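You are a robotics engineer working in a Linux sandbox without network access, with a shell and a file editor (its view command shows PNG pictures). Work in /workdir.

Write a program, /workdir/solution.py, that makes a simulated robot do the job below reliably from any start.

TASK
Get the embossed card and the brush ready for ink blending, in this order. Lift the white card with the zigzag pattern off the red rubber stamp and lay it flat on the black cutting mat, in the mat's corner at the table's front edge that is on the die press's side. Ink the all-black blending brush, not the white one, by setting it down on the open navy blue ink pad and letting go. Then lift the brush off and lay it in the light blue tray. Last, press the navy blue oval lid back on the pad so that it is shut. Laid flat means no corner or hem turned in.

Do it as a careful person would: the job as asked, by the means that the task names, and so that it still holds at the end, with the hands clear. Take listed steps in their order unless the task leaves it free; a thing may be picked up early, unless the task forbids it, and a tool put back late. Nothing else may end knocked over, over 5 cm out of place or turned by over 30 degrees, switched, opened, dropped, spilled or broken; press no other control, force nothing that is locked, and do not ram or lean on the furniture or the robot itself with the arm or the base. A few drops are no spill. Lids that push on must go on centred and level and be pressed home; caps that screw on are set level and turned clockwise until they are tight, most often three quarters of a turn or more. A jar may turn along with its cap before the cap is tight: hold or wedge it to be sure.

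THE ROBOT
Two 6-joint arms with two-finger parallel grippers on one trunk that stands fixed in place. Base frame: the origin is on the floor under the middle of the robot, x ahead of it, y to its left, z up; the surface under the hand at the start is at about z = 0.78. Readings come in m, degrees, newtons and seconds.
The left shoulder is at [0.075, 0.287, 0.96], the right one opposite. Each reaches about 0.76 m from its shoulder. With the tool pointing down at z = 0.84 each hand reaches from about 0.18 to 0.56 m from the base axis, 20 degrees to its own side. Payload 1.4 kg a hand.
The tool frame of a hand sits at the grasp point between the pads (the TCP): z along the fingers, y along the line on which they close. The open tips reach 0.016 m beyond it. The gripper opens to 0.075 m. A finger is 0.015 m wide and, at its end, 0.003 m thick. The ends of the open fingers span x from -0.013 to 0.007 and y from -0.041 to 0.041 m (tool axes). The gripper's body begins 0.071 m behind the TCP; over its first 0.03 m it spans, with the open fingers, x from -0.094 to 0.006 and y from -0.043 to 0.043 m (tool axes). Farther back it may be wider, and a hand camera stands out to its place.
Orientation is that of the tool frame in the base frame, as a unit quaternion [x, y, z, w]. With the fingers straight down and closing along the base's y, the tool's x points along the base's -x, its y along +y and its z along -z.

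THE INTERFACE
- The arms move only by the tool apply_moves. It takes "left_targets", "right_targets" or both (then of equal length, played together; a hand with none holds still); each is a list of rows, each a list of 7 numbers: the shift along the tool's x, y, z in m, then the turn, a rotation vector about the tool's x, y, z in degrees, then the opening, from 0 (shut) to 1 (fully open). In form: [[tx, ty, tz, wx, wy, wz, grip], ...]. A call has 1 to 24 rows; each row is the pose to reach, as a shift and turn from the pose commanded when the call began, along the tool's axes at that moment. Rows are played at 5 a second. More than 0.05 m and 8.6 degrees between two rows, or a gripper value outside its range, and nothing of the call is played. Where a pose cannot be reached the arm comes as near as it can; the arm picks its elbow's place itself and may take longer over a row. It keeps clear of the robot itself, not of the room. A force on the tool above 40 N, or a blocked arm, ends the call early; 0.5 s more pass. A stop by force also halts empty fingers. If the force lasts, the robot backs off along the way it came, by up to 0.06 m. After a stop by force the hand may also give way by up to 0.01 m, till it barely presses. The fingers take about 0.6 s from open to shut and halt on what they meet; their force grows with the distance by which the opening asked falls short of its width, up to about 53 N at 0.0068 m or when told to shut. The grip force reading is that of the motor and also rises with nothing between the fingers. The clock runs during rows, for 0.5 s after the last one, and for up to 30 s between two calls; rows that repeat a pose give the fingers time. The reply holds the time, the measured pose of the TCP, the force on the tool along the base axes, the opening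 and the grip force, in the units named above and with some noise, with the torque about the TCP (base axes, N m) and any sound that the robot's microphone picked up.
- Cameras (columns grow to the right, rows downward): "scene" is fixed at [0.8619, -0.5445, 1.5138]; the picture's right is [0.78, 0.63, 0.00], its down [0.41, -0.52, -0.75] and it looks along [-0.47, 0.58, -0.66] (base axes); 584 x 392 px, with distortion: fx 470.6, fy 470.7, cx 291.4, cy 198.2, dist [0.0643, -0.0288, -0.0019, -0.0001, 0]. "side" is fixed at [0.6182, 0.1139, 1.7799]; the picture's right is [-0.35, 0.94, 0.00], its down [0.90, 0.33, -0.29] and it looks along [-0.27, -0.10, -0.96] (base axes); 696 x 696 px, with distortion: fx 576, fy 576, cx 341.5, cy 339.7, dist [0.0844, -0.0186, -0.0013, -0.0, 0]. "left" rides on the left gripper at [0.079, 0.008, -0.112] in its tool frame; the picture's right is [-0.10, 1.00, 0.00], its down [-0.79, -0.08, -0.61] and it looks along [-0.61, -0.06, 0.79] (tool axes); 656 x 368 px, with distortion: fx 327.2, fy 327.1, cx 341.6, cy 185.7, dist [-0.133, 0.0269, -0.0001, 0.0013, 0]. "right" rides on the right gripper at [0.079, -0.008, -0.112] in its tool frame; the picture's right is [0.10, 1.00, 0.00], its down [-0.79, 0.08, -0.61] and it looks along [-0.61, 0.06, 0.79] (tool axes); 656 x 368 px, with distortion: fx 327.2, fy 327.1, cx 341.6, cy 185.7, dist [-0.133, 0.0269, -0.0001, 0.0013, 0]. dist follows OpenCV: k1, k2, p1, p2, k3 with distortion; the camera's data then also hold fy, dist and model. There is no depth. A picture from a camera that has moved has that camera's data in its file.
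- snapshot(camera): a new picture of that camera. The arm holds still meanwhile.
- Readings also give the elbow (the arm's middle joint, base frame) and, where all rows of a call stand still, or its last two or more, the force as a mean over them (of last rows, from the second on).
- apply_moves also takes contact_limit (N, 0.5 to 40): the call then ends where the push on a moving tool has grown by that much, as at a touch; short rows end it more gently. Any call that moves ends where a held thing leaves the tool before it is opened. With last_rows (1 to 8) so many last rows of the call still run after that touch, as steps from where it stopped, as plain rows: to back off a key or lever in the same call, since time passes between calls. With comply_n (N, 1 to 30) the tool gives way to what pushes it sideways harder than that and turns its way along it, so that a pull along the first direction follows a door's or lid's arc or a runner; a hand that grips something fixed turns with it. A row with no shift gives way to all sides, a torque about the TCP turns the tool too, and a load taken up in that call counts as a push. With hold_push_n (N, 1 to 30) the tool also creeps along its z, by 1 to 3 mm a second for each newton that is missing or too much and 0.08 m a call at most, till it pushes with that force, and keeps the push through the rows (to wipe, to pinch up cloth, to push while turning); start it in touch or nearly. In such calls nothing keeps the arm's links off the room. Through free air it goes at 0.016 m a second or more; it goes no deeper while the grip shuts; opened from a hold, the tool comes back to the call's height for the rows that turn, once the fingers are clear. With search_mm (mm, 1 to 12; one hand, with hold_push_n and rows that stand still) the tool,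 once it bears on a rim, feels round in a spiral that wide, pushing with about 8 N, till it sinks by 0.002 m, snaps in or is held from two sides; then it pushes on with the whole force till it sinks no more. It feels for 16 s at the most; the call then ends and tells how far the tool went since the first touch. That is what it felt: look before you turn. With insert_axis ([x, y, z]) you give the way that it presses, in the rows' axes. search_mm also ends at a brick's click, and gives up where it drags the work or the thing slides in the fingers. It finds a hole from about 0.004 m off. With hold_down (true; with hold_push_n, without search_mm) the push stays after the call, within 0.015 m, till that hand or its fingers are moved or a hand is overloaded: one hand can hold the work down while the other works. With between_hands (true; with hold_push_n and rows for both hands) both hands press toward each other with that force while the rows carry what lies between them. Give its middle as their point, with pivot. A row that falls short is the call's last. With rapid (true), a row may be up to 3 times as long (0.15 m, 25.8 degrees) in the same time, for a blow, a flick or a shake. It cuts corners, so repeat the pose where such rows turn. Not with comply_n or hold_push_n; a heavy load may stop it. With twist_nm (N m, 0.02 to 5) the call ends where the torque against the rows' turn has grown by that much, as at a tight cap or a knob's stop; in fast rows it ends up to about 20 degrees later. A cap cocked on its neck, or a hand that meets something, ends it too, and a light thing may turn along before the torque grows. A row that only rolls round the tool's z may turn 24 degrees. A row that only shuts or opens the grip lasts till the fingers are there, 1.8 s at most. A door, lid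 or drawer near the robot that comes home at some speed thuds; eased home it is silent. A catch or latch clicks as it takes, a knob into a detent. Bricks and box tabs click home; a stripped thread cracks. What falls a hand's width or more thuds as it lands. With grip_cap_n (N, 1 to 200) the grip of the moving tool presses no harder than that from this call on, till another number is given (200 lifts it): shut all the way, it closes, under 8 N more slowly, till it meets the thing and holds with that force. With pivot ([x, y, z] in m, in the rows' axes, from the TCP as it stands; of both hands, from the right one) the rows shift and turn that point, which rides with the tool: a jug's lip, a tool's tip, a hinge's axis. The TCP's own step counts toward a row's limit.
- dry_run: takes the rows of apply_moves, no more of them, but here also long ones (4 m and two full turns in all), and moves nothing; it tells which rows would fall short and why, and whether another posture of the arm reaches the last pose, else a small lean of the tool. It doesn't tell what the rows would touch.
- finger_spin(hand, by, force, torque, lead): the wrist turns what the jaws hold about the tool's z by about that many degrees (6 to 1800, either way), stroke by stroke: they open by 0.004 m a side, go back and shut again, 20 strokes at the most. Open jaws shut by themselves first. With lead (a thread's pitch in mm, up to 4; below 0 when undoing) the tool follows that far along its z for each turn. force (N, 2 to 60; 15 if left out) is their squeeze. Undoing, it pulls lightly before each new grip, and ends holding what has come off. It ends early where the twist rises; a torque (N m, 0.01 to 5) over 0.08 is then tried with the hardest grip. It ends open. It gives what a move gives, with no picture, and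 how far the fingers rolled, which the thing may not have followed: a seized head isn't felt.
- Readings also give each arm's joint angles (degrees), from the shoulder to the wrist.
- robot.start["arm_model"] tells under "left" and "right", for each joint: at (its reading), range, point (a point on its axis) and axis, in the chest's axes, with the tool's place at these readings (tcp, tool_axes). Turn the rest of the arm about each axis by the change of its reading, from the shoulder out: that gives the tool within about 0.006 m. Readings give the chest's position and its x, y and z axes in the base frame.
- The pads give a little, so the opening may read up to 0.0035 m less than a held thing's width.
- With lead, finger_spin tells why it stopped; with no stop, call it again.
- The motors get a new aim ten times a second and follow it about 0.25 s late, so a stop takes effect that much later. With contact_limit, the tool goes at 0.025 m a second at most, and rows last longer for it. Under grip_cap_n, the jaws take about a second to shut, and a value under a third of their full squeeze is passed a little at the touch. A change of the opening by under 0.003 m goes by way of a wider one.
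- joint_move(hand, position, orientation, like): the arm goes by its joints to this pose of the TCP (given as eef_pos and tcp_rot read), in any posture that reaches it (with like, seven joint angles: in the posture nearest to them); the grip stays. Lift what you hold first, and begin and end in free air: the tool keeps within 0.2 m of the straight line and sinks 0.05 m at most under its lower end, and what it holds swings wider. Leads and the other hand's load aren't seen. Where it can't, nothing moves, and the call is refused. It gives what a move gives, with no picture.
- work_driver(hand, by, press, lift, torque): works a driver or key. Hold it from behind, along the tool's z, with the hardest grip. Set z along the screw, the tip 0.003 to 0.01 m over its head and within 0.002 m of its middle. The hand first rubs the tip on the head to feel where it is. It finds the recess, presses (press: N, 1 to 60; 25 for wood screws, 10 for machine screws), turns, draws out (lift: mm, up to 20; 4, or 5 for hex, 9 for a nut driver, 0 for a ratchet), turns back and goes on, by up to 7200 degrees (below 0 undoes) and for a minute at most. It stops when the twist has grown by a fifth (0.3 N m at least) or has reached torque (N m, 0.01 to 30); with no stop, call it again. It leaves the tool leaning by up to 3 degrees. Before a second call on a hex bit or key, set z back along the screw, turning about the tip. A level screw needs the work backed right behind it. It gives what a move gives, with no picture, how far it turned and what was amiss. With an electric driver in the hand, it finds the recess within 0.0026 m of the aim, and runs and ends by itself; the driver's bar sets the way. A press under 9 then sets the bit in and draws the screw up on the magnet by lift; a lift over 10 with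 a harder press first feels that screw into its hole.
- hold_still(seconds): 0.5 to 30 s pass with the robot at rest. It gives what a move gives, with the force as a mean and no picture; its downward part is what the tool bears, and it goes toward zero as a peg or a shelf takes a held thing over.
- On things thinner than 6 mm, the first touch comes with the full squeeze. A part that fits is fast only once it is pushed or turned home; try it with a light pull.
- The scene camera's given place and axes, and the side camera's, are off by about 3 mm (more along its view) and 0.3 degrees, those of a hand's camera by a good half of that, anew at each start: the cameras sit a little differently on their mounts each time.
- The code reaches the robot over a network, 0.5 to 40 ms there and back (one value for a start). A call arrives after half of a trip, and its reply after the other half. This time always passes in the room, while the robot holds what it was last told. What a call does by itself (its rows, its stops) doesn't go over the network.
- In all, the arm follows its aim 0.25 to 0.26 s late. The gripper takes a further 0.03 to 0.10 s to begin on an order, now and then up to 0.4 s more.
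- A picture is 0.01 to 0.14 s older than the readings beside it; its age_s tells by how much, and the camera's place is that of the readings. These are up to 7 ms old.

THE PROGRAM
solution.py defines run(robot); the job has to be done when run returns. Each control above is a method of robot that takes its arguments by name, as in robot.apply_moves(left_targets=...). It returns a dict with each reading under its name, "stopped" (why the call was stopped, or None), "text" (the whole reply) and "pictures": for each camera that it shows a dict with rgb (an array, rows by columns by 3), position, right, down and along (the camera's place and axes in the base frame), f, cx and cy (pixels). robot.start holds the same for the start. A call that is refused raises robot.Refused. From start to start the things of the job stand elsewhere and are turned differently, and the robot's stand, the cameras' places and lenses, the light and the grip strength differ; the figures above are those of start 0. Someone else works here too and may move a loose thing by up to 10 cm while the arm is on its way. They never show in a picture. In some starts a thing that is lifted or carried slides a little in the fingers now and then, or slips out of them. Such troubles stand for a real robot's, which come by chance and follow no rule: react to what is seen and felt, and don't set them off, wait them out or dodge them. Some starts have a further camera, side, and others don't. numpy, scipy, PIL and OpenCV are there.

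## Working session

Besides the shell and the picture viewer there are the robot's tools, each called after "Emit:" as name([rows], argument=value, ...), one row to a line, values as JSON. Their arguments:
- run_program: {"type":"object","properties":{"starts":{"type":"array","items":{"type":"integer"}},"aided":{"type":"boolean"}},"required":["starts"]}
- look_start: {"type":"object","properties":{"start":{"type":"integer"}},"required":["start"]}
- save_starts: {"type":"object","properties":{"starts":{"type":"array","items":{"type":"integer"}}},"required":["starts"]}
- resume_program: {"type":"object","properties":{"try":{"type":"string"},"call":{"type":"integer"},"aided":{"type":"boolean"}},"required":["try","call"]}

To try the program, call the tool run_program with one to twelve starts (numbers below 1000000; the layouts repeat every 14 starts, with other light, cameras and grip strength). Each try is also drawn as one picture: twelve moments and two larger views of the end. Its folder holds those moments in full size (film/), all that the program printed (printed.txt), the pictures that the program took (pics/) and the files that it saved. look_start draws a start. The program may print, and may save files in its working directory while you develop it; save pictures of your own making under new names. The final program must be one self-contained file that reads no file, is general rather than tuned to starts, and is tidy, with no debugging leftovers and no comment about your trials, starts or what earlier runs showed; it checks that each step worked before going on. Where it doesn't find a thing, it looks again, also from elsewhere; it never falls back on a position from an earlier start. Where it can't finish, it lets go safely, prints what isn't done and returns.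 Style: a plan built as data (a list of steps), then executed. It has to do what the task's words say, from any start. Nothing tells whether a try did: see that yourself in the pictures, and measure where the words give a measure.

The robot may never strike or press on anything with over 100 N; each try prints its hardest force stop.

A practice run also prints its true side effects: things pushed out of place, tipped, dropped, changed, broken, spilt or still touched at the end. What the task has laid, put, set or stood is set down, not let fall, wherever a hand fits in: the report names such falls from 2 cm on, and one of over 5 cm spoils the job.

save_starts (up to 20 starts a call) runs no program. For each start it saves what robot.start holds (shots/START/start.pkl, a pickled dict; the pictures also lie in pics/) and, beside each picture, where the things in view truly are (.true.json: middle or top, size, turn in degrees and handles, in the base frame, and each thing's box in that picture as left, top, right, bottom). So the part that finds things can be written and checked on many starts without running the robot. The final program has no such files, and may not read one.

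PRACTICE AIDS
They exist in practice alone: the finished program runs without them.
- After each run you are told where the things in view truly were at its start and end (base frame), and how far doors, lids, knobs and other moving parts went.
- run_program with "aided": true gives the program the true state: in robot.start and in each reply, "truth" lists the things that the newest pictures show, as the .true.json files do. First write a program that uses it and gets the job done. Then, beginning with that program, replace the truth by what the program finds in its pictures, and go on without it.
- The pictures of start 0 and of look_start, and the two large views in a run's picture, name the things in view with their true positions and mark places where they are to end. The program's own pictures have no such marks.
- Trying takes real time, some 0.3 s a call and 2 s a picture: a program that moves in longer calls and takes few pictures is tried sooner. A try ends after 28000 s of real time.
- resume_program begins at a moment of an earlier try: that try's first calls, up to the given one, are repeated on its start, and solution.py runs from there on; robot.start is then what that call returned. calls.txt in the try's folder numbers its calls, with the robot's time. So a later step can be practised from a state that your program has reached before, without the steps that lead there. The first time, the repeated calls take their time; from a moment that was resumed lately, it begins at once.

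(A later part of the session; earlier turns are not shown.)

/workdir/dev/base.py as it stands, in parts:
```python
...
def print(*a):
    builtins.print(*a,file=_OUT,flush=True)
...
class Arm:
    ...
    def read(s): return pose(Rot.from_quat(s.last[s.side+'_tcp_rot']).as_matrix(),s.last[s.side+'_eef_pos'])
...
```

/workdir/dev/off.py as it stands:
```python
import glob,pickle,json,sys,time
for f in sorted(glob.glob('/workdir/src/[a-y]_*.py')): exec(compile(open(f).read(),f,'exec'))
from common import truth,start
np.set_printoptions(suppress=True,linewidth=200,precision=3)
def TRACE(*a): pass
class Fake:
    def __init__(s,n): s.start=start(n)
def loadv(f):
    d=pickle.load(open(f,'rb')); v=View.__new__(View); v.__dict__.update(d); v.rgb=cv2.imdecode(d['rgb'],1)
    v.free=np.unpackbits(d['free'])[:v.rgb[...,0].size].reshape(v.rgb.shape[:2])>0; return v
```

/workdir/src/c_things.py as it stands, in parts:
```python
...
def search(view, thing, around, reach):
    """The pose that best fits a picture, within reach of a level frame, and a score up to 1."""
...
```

```bash
cd /workdir; awk '/STEP press the lid/{p=1} p' runs/029_start46/out.txt | cut -c1-190 | head -150
```

```text
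[196] STEP press the lid on the ink pad 253.2
[196] grasp right 0.3 6.0 True [ 0.  0. -1.] -1.0
[198] look right [ 0.3505 -0.0649  0.8972]
[198]    fit ink pad 0 0.95 1.0 at [ 0.383 -0.059  0.78 ] 163 ERR [-0.5  6.6  0.5] -1.1 tilt 0/0
[200] look right [ 0.2633 -0.1413  0.8936]
[200]    fit lid 0 0.96 1.0 at [ 0.26  -0.092  0.783] 89 ERR [0.2 8.4 3.2] -0.7 tilt 0/0
[203]   settle 0 [ 0.2602 -0.0916  0.8222] [ 0.4  0.5 -0. ] [0. 0. 0.] [-0.8, -0.1, 1.4]
[204] look right [ 0.2599 -0.0922  0.8222]
[204]    fit lid 0 0.91 1.0 at [ 0.26  -0.092  0.783] 89 ERR [-0.2  8.1  3.1] -1.0 tilt 0/0
[207]   settle 2 [ 0.2598 -0.0919  0.8151] [ 0.4 -0.5  0.5] [2.7 2.9 2.5] [-3.4, -4.0, 0.6]
[208]   settle 0 [ 0.2598 -0.0919  0.8081] [0.9 0.1 0.6] [0. 0. 0.] [-0.4, 0.3, 1.7]
[212]   settle 3 [ 0.2598 -0.0919  0.8021] [0.3 0.9 1.3] [1.7 1.1 2.6] [0.6, 0.4, -0.8]
[213] width 0.0672
[214]   settle 0 [ 0.2598 -0.0919  0.8141] [-1.4 -0.3 -1. ] [-1.1  0.  -1. ] [-1.3, -2.6, -1.3]
[215]   settle 0 [ 0.2598 -0.0919  0.835 ] [-0.5  1.3 -0.2] [0. 0. 0.] [1.3, -0.8, -2.5]
[218] look right [ 0.364  -0.1464  0.8363]
[218] in hand 0.96 at [ 0.368 -0.148  0.819] -13 ERR [-0.6  5.4  1.9] -0.8 tilt 1/2 change [-3.6 -0.4 -1.5  0.1 -1.1 -0.5]
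[218]    fit ink pad 0 0.96 0.86 at [ 0.383 -0.06   0.782] 163 ERR [0.2 6.3 2. ] -1.3 tilt 0/0
[221]   settle 0 [ 0.3803 -0.0584  0.8185] [0.9 0.4 0.3] [0. 0. 0.] [0.0, 0.5, 1.7]
[222] look right [ 0.3794 -0.0588  0.8183]
[222] in hand 0.95 at [ 0.382 -0.06   0.801] -17 ERR [-0.8  6.9  3.2] -0.2 tilt 0/1 change [ 0.3 -0.  -0.4  0.   0.5 -0.1]
[222]    fit ink pad 0 0.0 0.0 at [ 0.383 -0.06   0.78 ] 163 ERR [0.2 6.3 0. ] -1.3 tilt 0/0
[226]   settle 3 [ 0.3804 -0.0584  0.812 ] [0.4 0.2 0.1] [2.5 1.7 4.1] [-3.8, -3.4, 0.8]
[228]   settle 1 [ 0.3804 -0.0584  0.807 ] [-0.3 -1.4 -0.3] [ 0.3 -2.6 -0.7] [2.8, 1.2, 3.9]
[236]   settle 7 [ 0.3804 -0.0584  0.812 ] [-2.  -1.3 -1.5] [ 4.9 -1.9 -5.9] [0.2, 0.5, 0.9]
[238]   settle 1 [ 0.3804 -0.0584  0.807 ] [-1.3 -1.  -2. ] [-1.7 -1.4 -4.3] [4.4, 1.6, 3.8]
[246]   settle 7 [ 0.3804 -0.0584  0.812 ] [ 0.7  0.2 -0.5] [ 1.3 -1.3  0.1] [-2.1, -1.6, -2.4]
[248]   settle 1 [ 0.3804 -0.0584  0.807 ] [-0.6 -0.7 -1.9] [-0.7 -0.8 -4. ] [0.1, 0.0, 4.5]
[249] look right [ 0.381  -0.0577  0.8089]
[249] set at [ 0.383 -0.06   0.79 ] -17 ERR [-0.8  6.3  1. ] -0.3 tilt 0/1 at [ 0.383 -0.06   0.782] 163 ERR [1.2 7.3 2. ] 0.7 tilt 0/0
[250] press 0.008 [0.2, 0.2, 8.3] [ 0.3808 -0.0573  0.808 ]
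[251] press 0.013 [-0.2, -1.0, 10.2] [ 0.3809 -0.0572  0.8075]
[252] press 0.018 [1.1, 0.0, 12.0] [ 0.3808 -0.0572  0.8072]
[253] press 0.023 [3.0, 1.4, 14.4] [ 0.381  -0.0572  0.8069]
[254] press 0.028 [0.3, -0.2, 15.0] [ 0.381  -0.0571  0.8063]
[255] press 0.033 [0.5, 0.5, 17.7] [ 0.3811 -0.057   0.8059]
[256] press 0.038 [1.6, 0.2, 19.9] [ 0.3809 -0.0569  0.8057]
[259]   settle 0 [ 0.3781 -0.0588  0.812 ] [1.1 0.2 1.2] [0.7 0.1 1.2] [1.4, 1.2, -2.1]
[260]   settle 0 [ 0.3785 -0.0589  0.835 ] [ 0.7 -0.3  1.3] [ 0.6 -0.4  1.3] [-0.2, -0.6, -2.4]
[263] look right [ 0.3548 -0.0515  0.8938]
[263]    fit lid 0 0.93 1.0 at [ 0.384 -0.06   0.79 ] -17 ERR [-0.3  6.6  1.2] -1.0 tilt 0/2
[269]   settle 2 [ 0.3837 -0.0604  0.8232] [-0.4 -0.3  1. ] [1.8 2.  2.4] [-4.1, -2.9, 1.0]
[270] press 0.008 [-2.5, -2.6, 3.4] [ 0.3843 -0.0598  0.8194]
[271] press 0.013 [-0.5, -0.3, 4.0] [ 0.3844 -0.0597  0.819 ]
[272] press 0.018 [1.7, 0.6, 6.4] [ 0.3846 -0.06    0.8182]
[273] press 0.023 [3.9, 3.4, 9.1] [ 0.3846 -0.0597  0.8179]
[274] press 0.028 [3.5, 2.4, 12.2] [ 0.3844 -0.0594  0.8175]
[275] press 0.033 [1.6, 1.4, 12.4] [ 0.3844 -0.0593  0.8171]
[276] press 0.038 [1.5, 1.9, 16.2] [ 0.3845 -0.0594  0.8166]
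[277] press 0.043 [2.3, 1.4, 17.4] [ 0.3845 -0.0593  0.8162]
[278] press 0.048 [2.8, 1.3, 19.6] [ 0.3846 -0.0592  0.8159]
[279] press 0.053 [0.9, 0.9, 21.0] [ 0.3849 -0.0588  0.815 ]
[280] press 0.058 [0.1, -0.5, 21.8] [ 0.3851 -0.0587  0.8146]
[281] press 0.063 [0.5, -0.6, 23.7] [ 0.3852 -0.0587  0.8141]
[284] look right [ 0.3806 -0.0626  0.8417]
[284] pressed at [ 0.384 -0.06   0.79 ] -17 ERR [-0.3  6.6  2.2] 0.0 tilt 0/7 at [ 0.383 -0.06   0.782] 163 ERR [2.2 9.3 2. ] -0.3 tilt 0/0
[284] FAILED the lid did not snap home
[287] STEP press the lid on the ink pad 357.2
[287] grasp right 0.3 6.0 True [ 0.  0. -1.] -1.0
[289] look right [ 0.3524 -0.05    0.8924]
[289]    fit lid 0 0.93 1.0 at [ 0.384 -0.06   0.788] -19 ERR [0.3 6.7 0.2] -2.5 tilt 0/7
[292]   settle 0 [ 0.3843 -0.0603  0.8272] [ 0.2 -0.8 -0.1] [0. 0. 0.] [1.6, 1.8, 1.4]
[293] look right [ 0.3841 -0.0595  0.8273]
[293]    fit lid 0 0.9 1.0 at [ 0.383 -0.06   0.788] -20 ERR [-0.7  7.2 -0.1] -3.1 tilt 0/7
[297]   settle 3 [ 0.3833 -0.0598  0.8199] [-0.3 -0.4 -0.2] [3.1 1.9 3.3] [-4.2, -2.3, -0.5]
[298]   settle 0 [ 0.3833 -0.0598  0.8129] [1.3 0.6 0.8] [0. 0. 0.] [-1.1, 0.4, 1.2]
[302]   settle 3 [ 0.3833 -0.0598  0.8069] [ 0.1 -0.3 -0.1] [3.6 1.9 3.2] [-4.5, -2.7, 0.2]
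[303] width 0.0676
[304]   settle 0 [ 0.3833 -0.0598  0.8189] [2.7 1.4 3.2] [1.8 0.9 3.2] [2.2, 1.4, -2.1]
[305]   settle 0 [ 0.3833 -0.0598  0.835 ] [0.9 0.4 1.5] [0. 0. 0.] [3.4, 1.8, -2.1]
[308] look right [ 0.3582 -0.1347  0.8312]
[308] in hand 0.84 at [ 0.358 -0.135  0.814] -18 ERR [0.2 5.7 1.4] -3.2 tilt 3/8 change [-0.1 -0.5 -2.2  0.2  2.4  1.1]
[308]    fit ink pad 0 0.0 0.76 at [ 0.383 -0.06   0.78 ] 163 ERR [ 29.2  84.3 -25. ] -2.3 tilt 0/1
[311] look right [0.4071 0.0154 0.8352]
[311] in hand 0.96 at [0.408 0.015 0.819] -17 ERR [0.8 5.9 2.5] -3.9 tilt 0/6 change [ 0.  -0.  -0.1  0.2 -0.  -0.2]
[311]    fit ink pad 0 0.0 0.89 at [ 0.383 -0.06   0.78 ] 163 ERR [-21.8 -65.7 -28. ] -3.3 tilt 0/3
[314] look right [ 0.3803 -0.0576  0.8272]
[314] in hand 0.92 at [ 0.381 -0.058  0.811] -17 ERR [0.7 6.8 2.7] -3.1 tilt 1/7 change [ 0.1 -0.  -0.1  0.2  0.2 -0.1]
[314]    fit ink pad 0 0.0 0.0 at [ 0.383 -0.06   0.78 ] 163 ERR [  6.2   8.3 -20. ] -3.3 tilt 0/2
[320]   settle 2 [ 0.3833 -0.0598  0.8069] [1.1 0.  0.7] [ 2.  -0.1  2. ] [-2.9, -1.8, 1.1]
[322]   settle 0 [ 0.3824 -0.0602  0.8176] [0.6 0.2 0.3] [0. 0. 0.] [5.8, 4.1, -1.6]
[323]   settle 0 [ 0.3825 -0.0601  0.8406] [1.8 1.  2.1] [1.2 0.7 2.1] [0.3, 0.4, -4.1]
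[327] look right [ 0.4022 -0.087   0.89  ]
[327]    fit lid 0 0.83 1.0 at [ 0.383 -0.059  0.79 ] -20 ERR [-0.5  7.9  1.5] -2.0 tilt 0/7
[333]   settle 2 [ 0.3825 -0.0591  0.8225] [0.8 0.4 1.3] [3.5 0.7 2.6] [-4.9, -2.2, -0.3]
[334] press 0.008 [-2.0, -2.1, 2.0] [ 0.3817 -0.0593  0.819 ]
[335] press 0.013 [-3.4, -0.8, 4.6] [ 0.3818 -0.0593  0.8183]
[336] press 0.018 [-1.4, -0.8, 6.5] [ 0.3819 -0.0594  0.8179]
[337] press 0.023 [-2.7, -2.1, 8.6] [ 0.3821 -0.0596  0.8174]
[338] press 0.028 [0.4, 0.7, 10.6] [ 0.3822 -0.0595  0.8169]
[339] press 0.033 [3.9, 2.3, 13.0] [ 0.3823 -0.0593  0.8164]
[340] press 0.038 [0.0, 0.8, 14.4] [ 0.3819 -0.0596  0.8159]
[341] press 0.043 [-0.6, 0.6, 16.2] [ 0.3819 -0.0596  0.8155]
[342] press 0.048 [-0.1, 1.4, 19.3] [ 0.3822 -0.0592  0.8148]
[343] press 0.053 [0.8, 2.2, 21.7] [ 0.3822 -0.0592  0.8144]
[344] press 0.058 [-0.7, -0.7, 22.0] [ 0.3822 -0.0593  0.814 ]
[345] press 0.063 [-1.4, 0.4, 23.6] [ 0.3822 -0.0593  0.8137]
[346] press 0.068 [-1.3, 0.2, 26.7] [ 0.3822 -0.0594  0.813 ]
[347] press 0.073 [-1.5, -1.1, 28.2] [ 0.3822 -0.0594  0.8125]
[348] press 0.078 [-4.0, -0.9, 29.6] [ 0.3824 -0.0592  0.8122]
[349] press 0.083 [-3.6, -2.6, 31.5] [ 0.3817 -0.0596  0.8096]
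[350] press 0.088 [-2.8, -2.7, 33.0] [ 0.3813 -0.0599  0.8077]
[352] STEP see that the card still lies in the corner 436.8
[357] look left [0.5397 0.1563 0.898 ]
[357]    fit card 0 0.97 0.9 at [0.554 0.114 0.785] 90 ERR [-2.3  3.4  2.9] 0.4 z [0.783 0.783 0.783 0.783]
[357] mat 0.9122807017543859 at [ 0.706 -0.099  0.781] 0 ERR [-1.1  4.3  1.1] 0.3 tilt 0/0
[357] card beyond 0.0031151382377927056
```

```bash
cd /workdir; for d in runs/02[0-9]_start*; do python - "$d" <<'EOF'
import sys,re
d=sys.argv[1]
try: L=open(d+'/out.txt').read().split('\n')
except: sys.exit()
i=[k for k,l in enumerate(L) if 'STEP press the lid' in l]
if not i: sys.exit()
L=L[i[0]:]
out=[]
last=None
for l in L:
    if '] set at' in l:
        m=re.findall(r'ERR \[([^\]]*)\] (\S+) tilt (\S+)',l)
        if len(m)==2:
            a=[float(x) for x in m[0][0].split()]; b=[float(x) for x in m[1][0].split()]
            out.append(f"SET d=({b[0]-a[0]:.0f},{b[1]-a[1]:.0f}) yaw {float(m[1][1])-float(m[0][1]):.0f} t{m[0][2]}")
    if '] press ' in l: last=l
    if 'snap' in l and 'heard' in l:
        out.append('SNAP@'+(re.search(r'press (\S+) \[.*?, .*?, (.*?)\]',last).group(2) if last else '?'))
    if 'fit lid' in l and out and out[-1]!='|' : out.append('|')
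    if 'FAILED' in l: out.append('FAIL:'+l.split('FAILED')[1][:30])
    if 'pressed at' in l: out.append('P t'+re.search(r'tilt (\S+)',l).group(1))
print(d[5:],' '.join(out))
EOF
done
```

```text
022_start28 SET d=(0,0) yaw -1 t0/0 SNAP@11.0 | P t0/0
022_start29 SET d=(-1,0) yaw 0 t0/0 SNAP@10.8 | P t0/0
022_start30 SET d=(0,0) yaw 0 t0/0 SNAP@10.4 | P t0/0
022_start31 SET d=(0,0) yaw 1 t0/1 SNAP@7.7 | P t0/0
022_start32 SET d=(0,0) yaw -1 t0/1 SNAP@7.3 | P t0/0
022_start34 SET d=(0,0) yaw 1 t0/0 SNAP@10.1 | P t0/0
022_start35 SET d=(0,0) yaw 1 t0/1 SNAP@10.2 | P t0/0
022_start37 SET d=(-1,0) yaw 0 t0/1 SNAP@9.0 | P t0/0
022_start38 SET d=(0,0) yaw 1 t0/0 SNAP@10.8 | P t0/0
022_start39 SET d=(0,-1) yaw -1 t0/0 SNAP@10.9 | P t0/0
022_start40 SET d=(0,0) yaw 0 t0/1 SNAP@11.0 | P t0/0
024_start36 SET d=(-1,-3) yaw 2 t0/0 SNAP@17.2 | P t0/0
025_start10 FAIL: staged drop | SET d=(-3,0) yaw -2 t0/4 | P t0/2 FAIL: the lid did not snap home | SET d=(0,0) yaw 0 t0/1 SNAP@7.2 | P t0/0
025_start2 FAIL: no arm can take the lid to it | SET d=(0,0) yaw 0 t0/1 SNAP@9.8 | P t0/0
025_start3 SET d=(0,0) yaw 1 t0/0 SNAP@10.1 | P t0/0
025_start5 SET d=(0,0) yaw -1 t0/1 SNAP@11.3 | P t0/0
025_start6 SET d=(0,0) yaw -3 t0/1 | SNAP@9.1 P t0/0
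025_start7 FAIL: staged drop | SET d=(-1,0) yaw 0 t0/0 SNAP@8.8 | P t0/0
026_start12 FAIL: staged drop | FAIL: the fingers missed the lid |
026_start13 FAIL: staged drop | SET d=(0,0) yaw 0 t0/0 SNAP@10.7 | P t0/0
026_start4 FAIL: staged drop | SET d=(-1,-1) yaw -1 t0/1 SNAP@8.5 | P t0/0
026_start8 FAIL: staged drop | SET d=(0,1) yaw -5 t0/13 | P t0/8 FAIL: the lid did not snap home | SET d=(-1,0) yaw -4 t0/8 | SNAP@10.2 P t0/0
026_start9 FAIL: staged drop | SET d=(-1,0) yaw 1 t0/1 SNAP@9.7 | P t0/0
027_start11 FAIL: staged drop | SET d=(0,0) yaw -1 t0/0 SNAP@10.3 | P t0/0
027_start3 FAIL: staged drop | SET d=(0,0) yaw 0 t0/0 SNAP@9.8 | P t0/0
027_start5 FAIL: staged drop | SET d=(1,2) yaw 4 t0/5 | P t0/3 FAIL: the lid did not snap home | SET d=(-1,-1) yaw 0 t0/1 SNAP@11.5 | P t0/0
027_start7 FAIL: staged drop | FAIL: a finger came down on the lid | FAIL: a finger came down on the lid | FAIL: a finger came down on the lid | FAIL: a finger came down on the lid | FAIL: a finger came down on the lid | FAIL: the left arm stopped: out of  | FAIL: a finger came down on the lid
028_start1 FAIL: staged drop | SET d=(0,2) yaw -4 t0/0 | SNAP@7.8 P t0/0
028_start10 FAIL: staged drop | SET d=(0,0) yaw 0 t0/0 SNAP@10.1 | P t0/0
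028_start13 FAIL: staged drop | SET d=(0,-1) yaw 0 t0/0 SNAP@11.2 | P t0/0
028_start2 FAIL: staged drop | SET d=(0,0) yaw 2 t0/2 SNAP@10.3 | P t0/0
028_start6 FAIL: staged drop | SET d=(-2,-2) yaw 7 t0/13 | P t0/7 FAIL: the lid did not snap home | SET d=(2,1) yaw 2 t0/5 | SNAP@10.7 P t0/0
028_start7 FAIL: staged drop | SET d=(-1,0) yaw -1 t0/1 SNAP@7.7 | P t0/0
029_start41 SET d=(0,-1) yaw -1 t0/0 SNAP@10.8 | P t0/0
029_start42 SET d=(1,0) yaw 1 t0/1 SNAP@9.2 | P t0/0
029_start44 SET d=(0,0) yaw 0 t0/2 SNAP@9.6 | P t0/0
029_start45 SET d=(1,0) yaw -4 t0/0 | SNAP@7.5 P t0/0
029_start46 SET d=(2,1) yaw 1 t0/1 | P t0/7 FAIL: the lid did not snap home |
029_start47 SET d=(0,0) yaw 0 t0/0 SNAP@11.1 | P t0/0
029_start50 SET d=(1,0) yaw -1 t0/0 SNAP@10.0 | P t0/0
029_start52 SET d=(0,1) yaw 0 t0/0 SNAP@10.1 | P t0/0
029_start54 SET d=(1,0) yaw 0 t0/1 SNAP@10.7 | P t0/0
```

```bash
cd /workdir; cat dev/lidh.py dev/vs.py dev/t15.py; cat src/b_view.py
```

```text
import sys,glob,pickle,os,numpy as np
for f in sorted(glob.glob(f'/workdir/runs/{sys.argv[1]}/v*.pkl')):
    if int(os.path.basename(f)[1:4])<int(sys.argv[2]): continue
    t=pickle.load(open(f,'rb'))['truth']; l,p=t['ink pad lid'],t['ink pad']
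    print(os.path.basename(f)[:-4],l['centre'],l['yaw'],l['tilt'],l['foot_top_z'],'|',p['centre'],p['yaw'],p['tilt'])
# vs.py RUN cols width [t] patterns : sheet of saved views, t = overlay truth
from off import *
import os
def toutline(t):
    if 'own_corners' in t: return np.array(t['own_corners'])
    T=flat(*t['centre'][:2],t['foot_top_z'][1],t['yaw']*DEG); a,b=np.array(t['size'][:2])/2
    if 'ink pad' in t['name']:
        k=np.linspace(0,2*np.pi,40); return apply(T,np.c_[a*np.cos(k),b*np.sin(k),0*k])
    if 'brush' in t['name']: T[2,3]=t['centre'][2]+0.003
    return apply(T,[[-a,-b,0],[a,-b,0],[a,b,0],[-a,b,0]])
def draw(im,v,P,col):
    P=np.concatenate([np.linspace(P[i],P[(i+1)%len(P)],6) for i in range(len(P))])
    if (apply(inverse(v.pose),P)[:,2]>0.02).all(): cv2.polylines(im,[(v.project(P)*16).astype(np.int32)],True,col,1,cv2.LINE_AA,4)
def sheet(ims,cols,W,names=None,H=None):
    H=H or W*368//656; out=[]
    for i,im in enumerate(ims):
        k=min(W/im.shape[1],H/im.shape[0]); im=cv2.resize(im,None,fx=k,fy=k,interpolation=cv2.INTER_AREA if k<1 else cv2.INTER_LINEAR)[:H,:W]; c=np.zeros((H,W,3),np.uint8); c[:im.shape[0],:im.shape[1]]=im
        if names: cv2.putText(c,str(names[i]),(3,H-6),0,0.45,(255,255,0),1)
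        out.append(c)
    while len(out)%cols: out.append(out[0]*0)
    cv2.imwrite('/workdir/dev/t.png',np.vstack([np.hstack(out[i:i+cols]) for i in range(0,len(out),cols)])[...,::-1])
if __name__=='__main__':
    run=sorted(glob.glob(f'/workdir/runs/{sys.argv[1]}*'))[0]; pats=sys.argv[4:]; ims=[]; names=[]
    for f in [f for p in pats if p!='t' for f in sorted(glob.glob(f'{run}/v{p}*.pkl'))]:
        v=loadv(f); im=v.rgb.copy()
        if 't' in pats:
            for n in ('ink pad','ink pad lid','blending brush','powder tray','zigzag card'):
                if n in v.truth: draw(im,v,toutline(v.truth[n]),(0,255,0))
        ims.append(im); names.append(os.path.basename(f)[:-4])
    sheet(ims,int(sys.argv[2]),int(sys.argv[3]),names)
from vs import *
NAME={BRUSH:'blending brush',PAD:'ink pad',LID:'ink pad lid',TRAY:'powder tray',CARD:'zigzag card'}
def tp(v,th):
    t=v.truth[NAME[th]]
    T=flat(*t['centre'],t['yaw']*DEG)
    if th is BRUSH: T=T@pose(rot([0,-t['tilt']*DEG*(t['tilt']>4),0]))
    return T@shift(z=-t['size'][2]/2+0.001*(th is BRUSH))
def V(k):
    r,n=k.split(':'); return loadv(glob.glob(f'/workdir/runs/{r.replace("_","_start")}/v{int(n):03d}*')[0])
def overlay(v,th,T,zoom=2,size=(300,368)):
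    im=cv2.resize(v.rgb,None,fx=zoom,fy=zoom,interpolation=cv2.INTER_CUBIC)
    im=(255*(im/255.)**0.7).astype(np.uint8)
    p,n=outline(v.project,th,T); U=v.project(apply(T,p))
    for u in U: cv2.circle(im,tuple(np.round((u+0.5)*zoom-0.5).astype(int).tolist()),1,(255,0,0),-1)
    for u in edges(v,th,T,4)[2]: cv2.circle(im,tuple(np.round((u+0.5)*zoom-0.5).astype(int).tolist()),1,(0,255,0),-1)
    c=int(np.clip(np.median(U[:,0])-size[0]/2,0,v.rgb.shape[1]-size[0]))
    return im[:,c*zoom:(c+size[0])*zoom]
if __name__=='__main__':
    ims=[];names=[]
    for k in sys.argv[1:]:
        v=V(k); G=tp(v,BRUSH)
        T,m,*_=max((fit([v],BRUSH,shift(dx,dy)@G,(20,10,4)) for dx in(-0.006,0.006) for dy in (-0.006,0.006)),key=lambda f:f[1])
        ims.append(overlay(v,BRUSH,T,size=(220,368))); names.append(f'{k} {m:.2f}')
    sheet(ims,4,440,names,H=736)
# ---------------------------------------------------------------------------- pictures

class View:
    """A picture with its camera's pose, and a mask of the pixels that the robot leaves free."""

    def __init__(self, picture):
        self.rgb = np.ascontiguousarray(picture["rgb"])
        self.focal = picture["f"]
        self.matrix = np.array([[picture["f"], 0, picture["cx"]],
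                                [0, picture.get("fy", picture["f"]), picture["cy"]], [0, 0, 1.0]])
        self.dist = np.array(picture.get("dist", np.zeros(5)), float)
        axes = np.array([picture["right"], picture["down"], picture["along"]]).T
        self.pose = pose(Rotation.from_matrix(axes).as_matrix(), picture["position"])
        self.free = np.ones(self.rgb.shape[:2], bool)

    def project(self, points):
        local = apply(inverse(self.pose), points)
        depth = np.maximum(local[..., 2], 1e-3)
        x, y = local[..., 0] / depth, local[..., 1] / depth
        r = np.minimum(x * x + y * y, 2.5)
        k1, k2, p1, p2, k3 = self.dist
        gain = 1 + r * (k1 + r * (k2 + r * k3))
        bent = np.stack([x * gain + 2 * p1 * x * y + p2 * (r + 2 * x * x),
                         y * gain + 2 * p2 * x * y + p1 * (r + 2 * y * y)], -1)
        return np.clip(bent * np.diag(self.matrix)[:2] + self.matrix[:2, 2], -5000, 5000)

    def rays(self, pixels):
        pixels = np.asarray(pixels, float).reshape(-1, 1, 2)
        ideal = cv2.undistortPointsIter(pixels, self.matrix, self.dist, None, None, (3, 30, 1e-8))
        return np.c_[ideal.reshape(-1, 2), np.ones(len(pixels))]

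    def sample(self, image, pixels):
        """An image's values at a 2-D array of pixels, and whether each of them shows the room."""
        pixels = np.asarray(pixels, np.float32)
        values = cv2.remap(image.astype(np.float32), pixels, None, cv2.INTER_LINEAR,
                           borderMode=cv2.BORDER_REPLICATE)
        return values, cv2.remap(self.free.astype(np.uint8), pixels, None, cv2.INTER_NEAREST) > 0

    @cached_property
    def balanced(self):
        """The colours as shares of the table's white, which takes out exposure and cast."""
        rows, columns = (6 * index for index in np.nonzero(self.free[::6, ::6]))
        white = np.percentile(self.rgb, 90, axis=(0, 1))
        if len(rows):
            spots = on_level(self.pose, self.rays(np.c_[columns, rows]), TABLE_Z)
            on_table = (spots[:, 0] > STAND_FRONT) & (np.hypot(*spots.T) < 0.95)
            table = self.rgb[rows, columns][on_table]
            if len(table) > 50:
                light = table.mean(1)
                white = np.median(table[light >= 0.7 * np.percentile(light, 97)], axis=0)
        return cv2.GaussianBlur((self.rgb / np.maximum(white, 1)).astype(np.float32), (0, 0), 0.7)

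    @cached_property
    def hsv(self):
        return cv2.split(cv2.cvtColor(self.balanced, cv2.COLOR_RGB2HSV))

    def hide(self, solids=(), balls=(), margin=1):
        """Mark convex solids and (centre, radius) balls as standing in front of the room."""
        hidden = np.zeros(self.free.shape, np.uint8)
        for corners in solids:
            cv2.fillConvexPoly(hidden, cv2.convexHull(self.project(corners).astype(np.int32)), 1)
        for centre, radius in balls:
            x, y, depth = apply(inverse(self.pose), centre)
            if depth > 0.03 and np.hypot(x, y) < 1.55 * depth:
                u, v = self.project(centre)
                cv2.circle(hidden, (int(u), int(v)), int(radius * self.focal / depth), 1, -1)
        self.free &= cv2.dilate(hidden, np.ones((2 * margin + 1,) * 2, np.uint8)) == 0


def on_level(camera, rays, z):
    """Where rays of a camera with this pose meet the level z."""
    way = rays @ camera[:3, :3].T
    return camera[:2, 3] + way[:, :2] * ((z - camera[2, 3]) / np.minimum(way[:, 2], -1e-3))[:, None]


def bright_lines(view):
    """Rays to points on thin bright lines, and to points one pixel farther along those lines."""
    grey = view.rgb.astype(np.float32).mean(2)
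    smooth, gx, gy, xx, xy, yy = (ndimage.gaussian_filter(grey, 1.1, order=order) for order in
                                  ((0, 0), (0, 1), (1, 0), (0, 2), (1, 1), (2, 0)))
    spread = np.hypot((xx - yy) / 2, xy)
    across, along = (xx + yy) / 2 - spread, (xx + yy) / 2 + spread
    angle = 0.5 * np.arctan2(2 * xy, xx - yy)
    offset = (gx * np.sin(angle) - gy * np.cos(angle)) / np.minimum(across, -1e-6)
    ground = cv2.morphologyEx(smooth, cv2.MORPH_OPEN, np.ones((9, 9), np.uint8))
    crest = (ndimage.binary_erosion(view.free, iterations=3) & (np.abs(offset) < 0.6)
             & (-across > np.maximum(1.2, 0.025 * ground)) & (np.abs(along) < -0.5 * across))
    rows, columns = np.nonzero(crest)
    if not len(rows):
        return np.zeros((0, 3)), np.zeros((0, 3))
    cos, sin, offset = np.cos(angle[crest]), np.sin(angle[crest]), offset[crest]
    pixels = np.c_[columns - offset * sin, rows + offset * cos]
    return view.rays(pixels), view.rays(pixels + np.c_[cos, sin])


def locate_on_grid(view, mat):
    """The camera's pose in the mat's frame, up to whole squares, and its covariance; or None."""
    guess = inverse(mat) @ view.pose
    rays, ahead = bright_lines(view)
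    spots = on_level(guess, rays, 0)
    pixel = (((spots - guess[:2, 3]) ** 2).sum(1) + guess[2, 3] ** 2) / guess[2, 3] / view.focal
    keep = (pixel < 0.0028) & (np.abs(spots) < np.array(MAT_SIZE) / 2).all(1)
    if keep.sum() < 600:
        return None
    rays, spots, pixel = rays[keep], spots[keep], pixel[keep]
    run = on_level(guess, ahead[keep], 0) - spots
    angle = np.arctan2(run[:, 1], run[:, 0])
    square = np.exp(4j * angle)
    prior = np.array([0.05, 0.05, 0.02, 0.1, 0.1, 0.1]) ** -2

    def grow(seed):
        reach = np.linalg.norm(spots - seed, axis=1)
        yaw = np.angle(square[reach < 0.03].sum()) / 4
        family = (np.abs(np.cos(angle - yaw)) > np.sqrt(0.5)).astype(int)
        first = shift(*seed) @ pose(rot_z(-yaw)) @ shift(*-seed) @ guess
        place = np.zeros(len(rays))
        for f in (0, 1):
            waves = np.array([[m * np.cos(a), m * np.sin(a)] for m in np.linspace(0.8, 1.25, 16)
                              for a in yaw + (90 * f + np.arange(-8, 9, 2)) * DEG])
            near = spots[(reach < 0.03) & (family == f)] - seed
            echo = np.exp(2j * np.pi / GRID_PITCH * near @ waves.T).sum(0)
            best = np.abs(echo).argmax()
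            phase = np.angle(echo[best]) * GRID_PITCH / (2 * np.pi)
            place[family == f] = ((spots[family == f] - seed) @ waves[best]
                                  + seed[f] - wrap(seed[f] + phase, GRID_PITCH))

        def camera(x):
            return pose(rot(x[3:]) @ first[:3, :3], first[:3, 3] + x[:3])

        def places(x):
            return on_level(camera(x), rays, 0)[np.arange(len(rays)), family]

        x = np.zeros(6)
        for radius in (0.03, 0.03, 0.04, 0.05, 0.06, 0.08, 0.1, 0.12, 0.15, 0.2, 0.3, 0.5, 0.5):
            miss = wrap(place, GRID_PITCH)
            weight = ((reach < radius) * (np.cos(4 * (angle - yaw)) > 0.4)
                      / (1 + (miss / 0.0008) ** 2) ** 2 / pixel ** 2)
            for _ in range(2):
                now = places(x)
                slope = np.stack([(places(x + e) - now) / 1e-5 for e in np.eye(6) * 1e-5], 1)
                normal = slope.T @ (slope * weight[:, None]) + np.diag(prior)
                pull = slope.T @ (weight * (place - miss - now)) - prior * x
                x = x + np.linalg.solve(normal, pull)
            place = places(x)
        on_line = np.cos(2 * np.pi * place / GRID_PITCH)
        quality = min(on_line[family == f].sum() / ((family == f).sum() + 50) for f in (0, 1))
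        sane = abs(x[2]) < 0.05 and np.abs(x[3:]).max() < 14 * DEG and abs(yaw) < 16 * DEG
        return quality * sane, camera(x), np.linalg.inv(normal)

    seeds = spots[::len(spots) // 60]
    votes = [abs((square * np.sqrt(pixel))[np.linalg.norm(spots - s, axis=1) < 0.03].sum())
             for s in seeds]
    quality, camera, covariance = max(map(grow, seeds[np.argsort(votes)[-4:]]), key=lambda g: g[0])
    return (camera, covariance) if quality > 0.4 else None
```

```bash
cd /workdir; for r in 026_start8 027_start5 028_start6 025_start10 029_start45 028_start1 025_start6; do echo == $r; awk '/STEP press the lid/{p=1} p' runs/$r/out.txt | grep -B9 -m1 '\] set at' | grep -v 'look \|fit ink pad 0 0.0' | cut -c1-170; done
```

```text
== 026_start8
[244] in hand 0.97 at [0.366 0.212 0.81 ] 94 ERR [-3.3 -0.3 -2.3] 4.3 tilt 8/14 change [-0.1 -0.5  3.7  0.2 -8.4  5. ]
[244]    fit ink pad 0 0.95 0.68 at [0.433 0.218 0.78 ] 104 ERR [-3.7  0.4  0.4] -0.7 tilt 0/0
[247]   settle 0 [0.4347 0.2154 0.8219] [0.7 0.3 0.6] [0. 0. 0.] [-1.5, -0.6, 1.8]
[248] in hand 0.97 at [0.433 0.218 0.798] 104 ERR [-3.4 -0.  -3.6] 4.1 tilt 1/13 change [-0.2 -0.   0.4  0.1 -0.7 -0.1]
[249]   settle 0 [0.4347 0.2153 0.8164] [-0.  -0.2 -0.2] [0. 0. 0.] [-2.2, 0.6, 1.3]
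[251]   settle 1 [0.4347 0.2153 0.8114] [-0.3 -0.  -3.8] [-0.4 -0.1 -8. ] [-3.4, 0.6, 4.6]
[252] set at [0.433 0.218 0.788] 104 ERR [-3.7 -0.6 -8.6] 4.3 tilt 0/13 at [0.433 0.218 0.78 ] 104 ERR [-3.7  0.4  0.4] -0.7 tilt 0/0
== 027_start5
[358] in hand 0.97 at [ 0.375 -0.165  0.798] 51 ERR [-0.2 -1.  -1.1] -2.7 tilt 0/5 change [-0.  -0.   0.   0.2 -0.  -0.1]
[366]   settle 7 [ 0.3753 -0.165   0.8112] [-1.5 -0.5 -0.5] [1.4 3.5 2.7] [-1.3, -1.5, 1.1]
[368]   settle 1 [ 0.3753 -0.165   0.8062] [-1.5 -0.7 -3.2] [-2.3 -0.8 -6.7] [3.4, 2.0, 6.0]
[372]   settle 3 [ 0.3753 -0.165   0.8112] [ 0.2  0.3 -0.6] [2.5 1.5 0.5] [-3.5, -1.7, -0.1]
[374]   settle 1 [ 0.3753 -0.165   0.8062] [-1.8 -0.8 -3.6] [-2.4 -1.1 -7.2] [4.3, 3.0, 5.3]
[379]   settle 4 [ 0.3753 -0.165   0.8112] [-0.1  0.1 -0.7] [1.9 1.3 0.6] [-4.0, -1.7, -0.1]
[381]   settle 1 [ 0.3753 -0.165   0.8062] [-1.1 -0.5 -3.1] [-1.6 -0.8 -6.5] [4.9, 4.0, 5.9]
[382] set at [ 0.375 -0.165  0.787] 51 ERR [-0.1 -1.  -4.9] -1.9 tilt 0/5 at [ 0.375 -0.165  0.779] 51 ERR [ 0.9  1.  -0.9] 2.1 tilt 0/0
== 028_start6
[636] in hand 0.96 at [ 0.372 -0.106  0.812] 90 ERR [-0.  10.1 -0.5] -5.8 tilt 1/12 change [-0.  -0.   0.   0.2 -0.  -0. ]
[636]    fit ink pad 0 0.95 0.75 at [ 0.292 -0.103  0.782] 91 ERR [-1.   8.8  2.2] 1.0 tilt 0/0
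[642]   settle 3 [ 0.2921 -0.1041  0.8196] [-0.3 -0.4 -0. ] [2.  2.3 3.6] [-3.0, -3.0, 1.6]
[643] in hand 0.96 at [ 0.292 -0.103  0.801] 91 ERR [-1.8 10.1 -0.9] -5.9 tilt 0/13 change [-0.1 -0.   0.1  0.2 -0.1 -0.1]
[644]   settle 0 [ 0.2922 -0.1041  0.8137] [ 0.1 -0.   0. ] [0. 0. 0.] [-1.1, -1.1, 4.3]
[646]   settle 1 [ 0.2922 -0.1041  0.8087] [ 0.4 -0.4 -2. ] [ 0.6 -0.4 -5.7] [-0.8, -0.2, 5.4]
[647] set at [ 0.292 -0.103  0.79 ] 91 ERR [-0.  10.8 -2.8] -6.0 tilt 0/13 at [ 0.292 -0.103  0.782] 91 ERR [-2.   8.8  2.2] 1.0 tilt 0/0
== 025_start10
[150] in hand 0.96 at [0.327 0.2   0.811] 133 ERR [-4.  -2.1  0.1] 1.8 tilt 0/4 change [-0.2 -0.7  3.3  0.1 -0.5  2.4]
[150]    fit ink pad 0 0.96 0.82 at [0.383 0.254 0.779] 134 ERR [-4.4 -2.8 -1.2] -0.2 tilt 0/0
[156]   settle 3 [0.383  0.2547 0.8201] [-0.1 -0.3  0.6] [ 3.2 -1.5  3. ] [-3.0, 1.2, 0.1]
[157] in hand 0.96 at [0.382 0.255 0.797] 134 ERR [-3.5 -1.4 -0.6] 1.7 tilt 1/4 change [ 0.1  0.  -0.1  0.   0.1  0. ]
[158]   settle 0 [0.383  0.2547 0.8139] [ 0.4 -0.4  0.3] [0. 0. 0.] [0.8, -0.7, 2.2]
[160]   settle 1 [0.383  0.2547 0.8089] [ 0.6 -0.4 -1.7] [ 0.8 -0.7 -3.6] [-2.5, -0.6, 3.4]
[161] set at [0.383 0.254 0.787] 134 ERR [-1.4 -2.8 -3.2] 1.8 tilt 0/4 at [0.383 0.254 0.779] 134 ERR [-4.4 -2.8 -1.2] -0.2 tilt 0/0
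== 029_start45
[188] in hand 0.68 at [ 0.305 -0.053  0.811] 81 ERR [ 0.  -4.9  0.4] -0.1 tilt 1/1 change [-0.  -0.3 -0.6 -0.   0.1  0.3]
[188]    fit ink pad 0 0.94 0.86 at [ 0.385 -0.072  0.781] 82 ERR [ 0.4 -4.9  0.9] -0.4 tilt 0/0
[193]   settle 2 [ 0.3857 -0.0699  0.8187] [-0.3  1.   0.6] [ 2.4 -1.6  3.9] [-5.0, 5.9, -0.8]
[194] in hand 0.7 at [ 0.386 -0.071  0.799] 78 ERR [ 0.6 -5.3 -0. ] -0.4 tilt 0/0 change [ 1.5 -0.3  0.1  0.7 -0.2  4. ]
[196]   settle 1 [ 0.3857 -0.0699  0.8127] [ 0.4 -0.   0.2] [ 0.6 -0.2  1.5] [-2.8, 2.9, -1.7]
[198]   settle 1 [ 0.3857 -0.0699  0.8077] [-0.7  0.8 -1.2] [-0.8  1.  -3.6] [5.0, -6.6, 1.3]
[199] set at [ 0.385 -0.072  0.789] 82 ERR [-0.6 -4.9 -1.1] 3.6 tilt 0/0 at [ 0.385 -0.072  0.781] 82 ERR [ 0.4 -4.9  0.9] -0.4 tilt 0/0
== 028_start1
[227] in hand 0.78 at [ 0.318 -0.039  0.814] 91 ERR [-3.6 -6.3  2.2] 0.3 tilt 1/1 change [ 1.  -0.4 -2.9  0.  -0.2  4.4]
[227]    fit ink pad 0 0.95 0.74 at [ 0.396 -0.041  0.782] 96 ERR [-3.2 -5.7  1.6] 0.4 tilt 0/0
[232]   settle 2 [ 0.3958 -0.0407  0.8196] [-0.4  0.3  0.8] [ 1.6 -1.3  2.7] [-4.9, 7.4, -0.5]
[233] in hand 0.79 at [ 0.396 -0.04   0.803] 92 ERR [-4.3 -5.9  1. ] 0.2 tilt 1/0 change [ 1.3 -0.4 -3.2  0.2  0.3  4.3]
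[241]   settle 7 [ 0.3958 -0.0407  0.8136] [ 0.9 -1.5  3.4] [-1.5 -2.6  4.2] [0.9, 0.2, -1.8]
[242]   settle 0 [ 0.3958 -0.0407  0.8086] [ 0.2 -0.8 -0.5] [0. 0. 0.] [1.2, -1.5, 0.3]
[243] set at [ 0.396 -0.041  0.79 ] 96 ERR [-3.2 -7.7 -2.4] 4.4 tilt 0/0 at [ 0.396 -0.041  0.782] 96 ERR [-3.2 -5.7  1.6] 0.4 tilt 0/0
== 025_start6
[174] in hand 0.96 at [ 0.29  -0.116  0.817] 84 ERR [0.5 8.5 2.2] 0.1 tilt 1/1 change [-1.   0.2 -0.7 -0.  -0.3 -0.2]
[174]    fit ink pad 0 0.95 0.76 at [ 0.369 -0.116  0.782] 81 ERR [0.3 9.8 1.5] -0.4 tilt 0/0
[178]   settle 1 [ 0.3694 -0.1171  0.8188] [1.  0.4 0.9] [ 0.8 -0.2 -0.1] [0.8, 0.8, 1.2]
[179] in hand 0.96 at [ 0.368 -0.117  0.8  ] 81 ERR [0.3 9.4 1.6] -0.4 tilt 0/0 change [-0.  -0.   0.   0.  -0.1  0. ]
[186]   settle 6 [ 0.3693 -0.1171  0.8129] [ 0.   0.1 -0.2] [2.2 2.9 3.2] [-3.2, -1.9, -0.3]
[187]   settle 0 [ 0.3693 -0.1171  0.8079] [-0.3 -0.  -1.1] [0. 0. 0.] [2.9, 1.6, 3.5]
[188] set at [ 0.369 -0.116  0.79 ] 81 ERR [-0.7  8.8  0.5] -0.4 tilt 0/1 at [ 0.369 -0.116  0.782] 81 ERR [-0.7  8.8  1.5] -3.4 tilt 0/0
```

```bash
cd /workdir/dev; python lidh.py 029_start46 215; python lidh.py 028_start6 300 | tail -22; python vs.py 029_start46 2 656 222 249 263 284
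```

```text
v218_right [0.368, -0.153, 0.823] 168.0 2 [0.815, 0.831] | [0.383, -0.066, 0.787] -16.0 0
v222_right [0.383, -0.067, 0.804] 163.0 1 [0.797, 0.812] | [0.383, -0.066, 0.787] -16.0 0
v249_right [0.384, -0.066, 0.795] 163.0 1 [0.789, 0.802] | [0.382, -0.067, 0.787] -18.0 0
v263_right [0.384, -0.067, 0.795] 164.0 2 [0.787, 0.803] | [0.381, -0.068, 0.787] -17.0 0
v284_right [0.384, -0.067, 0.794] 163.0 7 [0.782, 0.806] | [0.381, -0.069, 0.787] -17.0 0
v289_right [0.384, -0.067, 0.794] 163.0 7 [0.782, 0.806] | [0.381, -0.069, 0.787] -17.0 0
v293_right [0.384, -0.067, 0.794] 163.0 7 [0.782, 0.806] | [0.381, -0.069, 0.787] -17.0 0
v308_right [0.358, -0.141, 0.819] 165.0 8 [0.806, 0.832] | [0.354, -0.144, 0.812] -15.0 1
v311_right [0.407, 0.009, 0.822] 167.0 6 [0.812, 0.831] | [0.405, 0.006, 0.815] -14.0 3
v314_right [0.38, -0.065, 0.814] 166.0 7 [0.804, 0.824] | [0.377, -0.068, 0.807] -14.0 2
v327_right [0.383, -0.067, 0.794] 162.0 7 [0.782, 0.806] | [0.379, -0.069, 0.787] -18.0 0
v357_left [0.383, -0.067, 0.794] 159.0 5 [0.783, 0.805] | [0.379, -0.069, 0.787] -18.0 0
v570_right [0.26, -0.1, 0.786] -90.0 0 [0.78, 0.792] | [0.37, -0.126, 0.787] -96.0 0
v576_right [0.26, -0.1, 0.786] -90.0 0 [0.78, 0.792] | [0.37, -0.126, 0.787] -96.0 0
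v578_right [0.26, -0.1, 0.786] -90.0 0 [0.78, 0.792] | [0.37, -0.126, 0.787] -96.0 0
v580_right [0.26, -0.1, 0.786] -90.0 0 [0.78, 0.792] | [0.37, -0.126, 0.787] -96.0 0
v586_right [0.26, -0.1, 0.786] -90.0 0 [0.78, 0.792] | [0.37, -0.126, 0.787] -96.0 0
v598_right [0.292, -0.128, 0.82] -96.0 1 [0.813, 0.827] | [0.37, -0.126, 0.787] -96.0 0
v612_right [0.344, -0.124, 0.795] -105.0 15 [0.779, 0.812] | [0.353, -0.124, 0.787] -102.0 0
v616_right [0.344, -0.124, 0.795] -105.0 15 [0.779, 0.812] | [0.353, -0.124, 0.787] -102.0 0
v630_right [0.291, -0.119, 0.82] -87.0 13 [0.805, 0.835] | [0.298, -0.116, 0.812] -86.0 1
v633_right [0.449, -0.129, 0.825] -90.0 14 [0.81, 0.841] | [0.293, -0.112, 0.787] -90.0 0
v636_right [0.372, -0.116, 0.818] -84.0 12 [0.802, 0.834] | [0.293, -0.112, 0.787] -90.0 0
v643_right [0.294, -0.113, 0.808] -83.0 13 [0.792, 0.824] | [0.293, -0.112, 0.787] -90.0 0
v647_right [0.292, -0.114, 0.799] -83.0 13 [0.783, 0.815] | [0.294, -0.112, 0.787] -90.0 0
v659_right [0.293, -0.112, 0.795] -87.0 8 [0.783, 0.806] | [0.298, -0.113, 0.787] -90.0 0
v678_right [0.294, -0.112, 0.795] -88.0 7 [0.784, 0.805] | [0.298, -0.113, 0.787] -90.0 0
v683_right [0.294, -0.112, 0.795] -88.0 7 [0.784, 0.805] | [0.298, -0.113, 0.787] -90.0 0
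v687_right [0.294, -0.112, 0.795] -88.0 7 [0.784, 0.805] | [0.298, -0.113, 0.787] -90.0 0
v699_right [0.371, -0.106, 0.825] -87.0 6 [0.815, 0.835] | [0.297, -0.115, 0.787] -90.0 0
v703_right [0.296, -0.116, 0.805] -87.0 5 [0.794, 0.815] | [0.297, -0.115, 0.787] -90.0 0
v730_right [0.298, -0.114, 0.798] -87.0 5 [0.789, 0.807] | [0.296, -0.115, 0.787] -89.0 0
v743_right [0.297, -0.114, 0.794] -91.0 0 [0.788, 0.8] | [0.297, -0.114, 0.787] -89.0 0
v760_right [0.297, -0.114, 0.792] -91.0 0 [0.786, 0.798] | [0.297, -0.114, 0.787] -89.0 0
```

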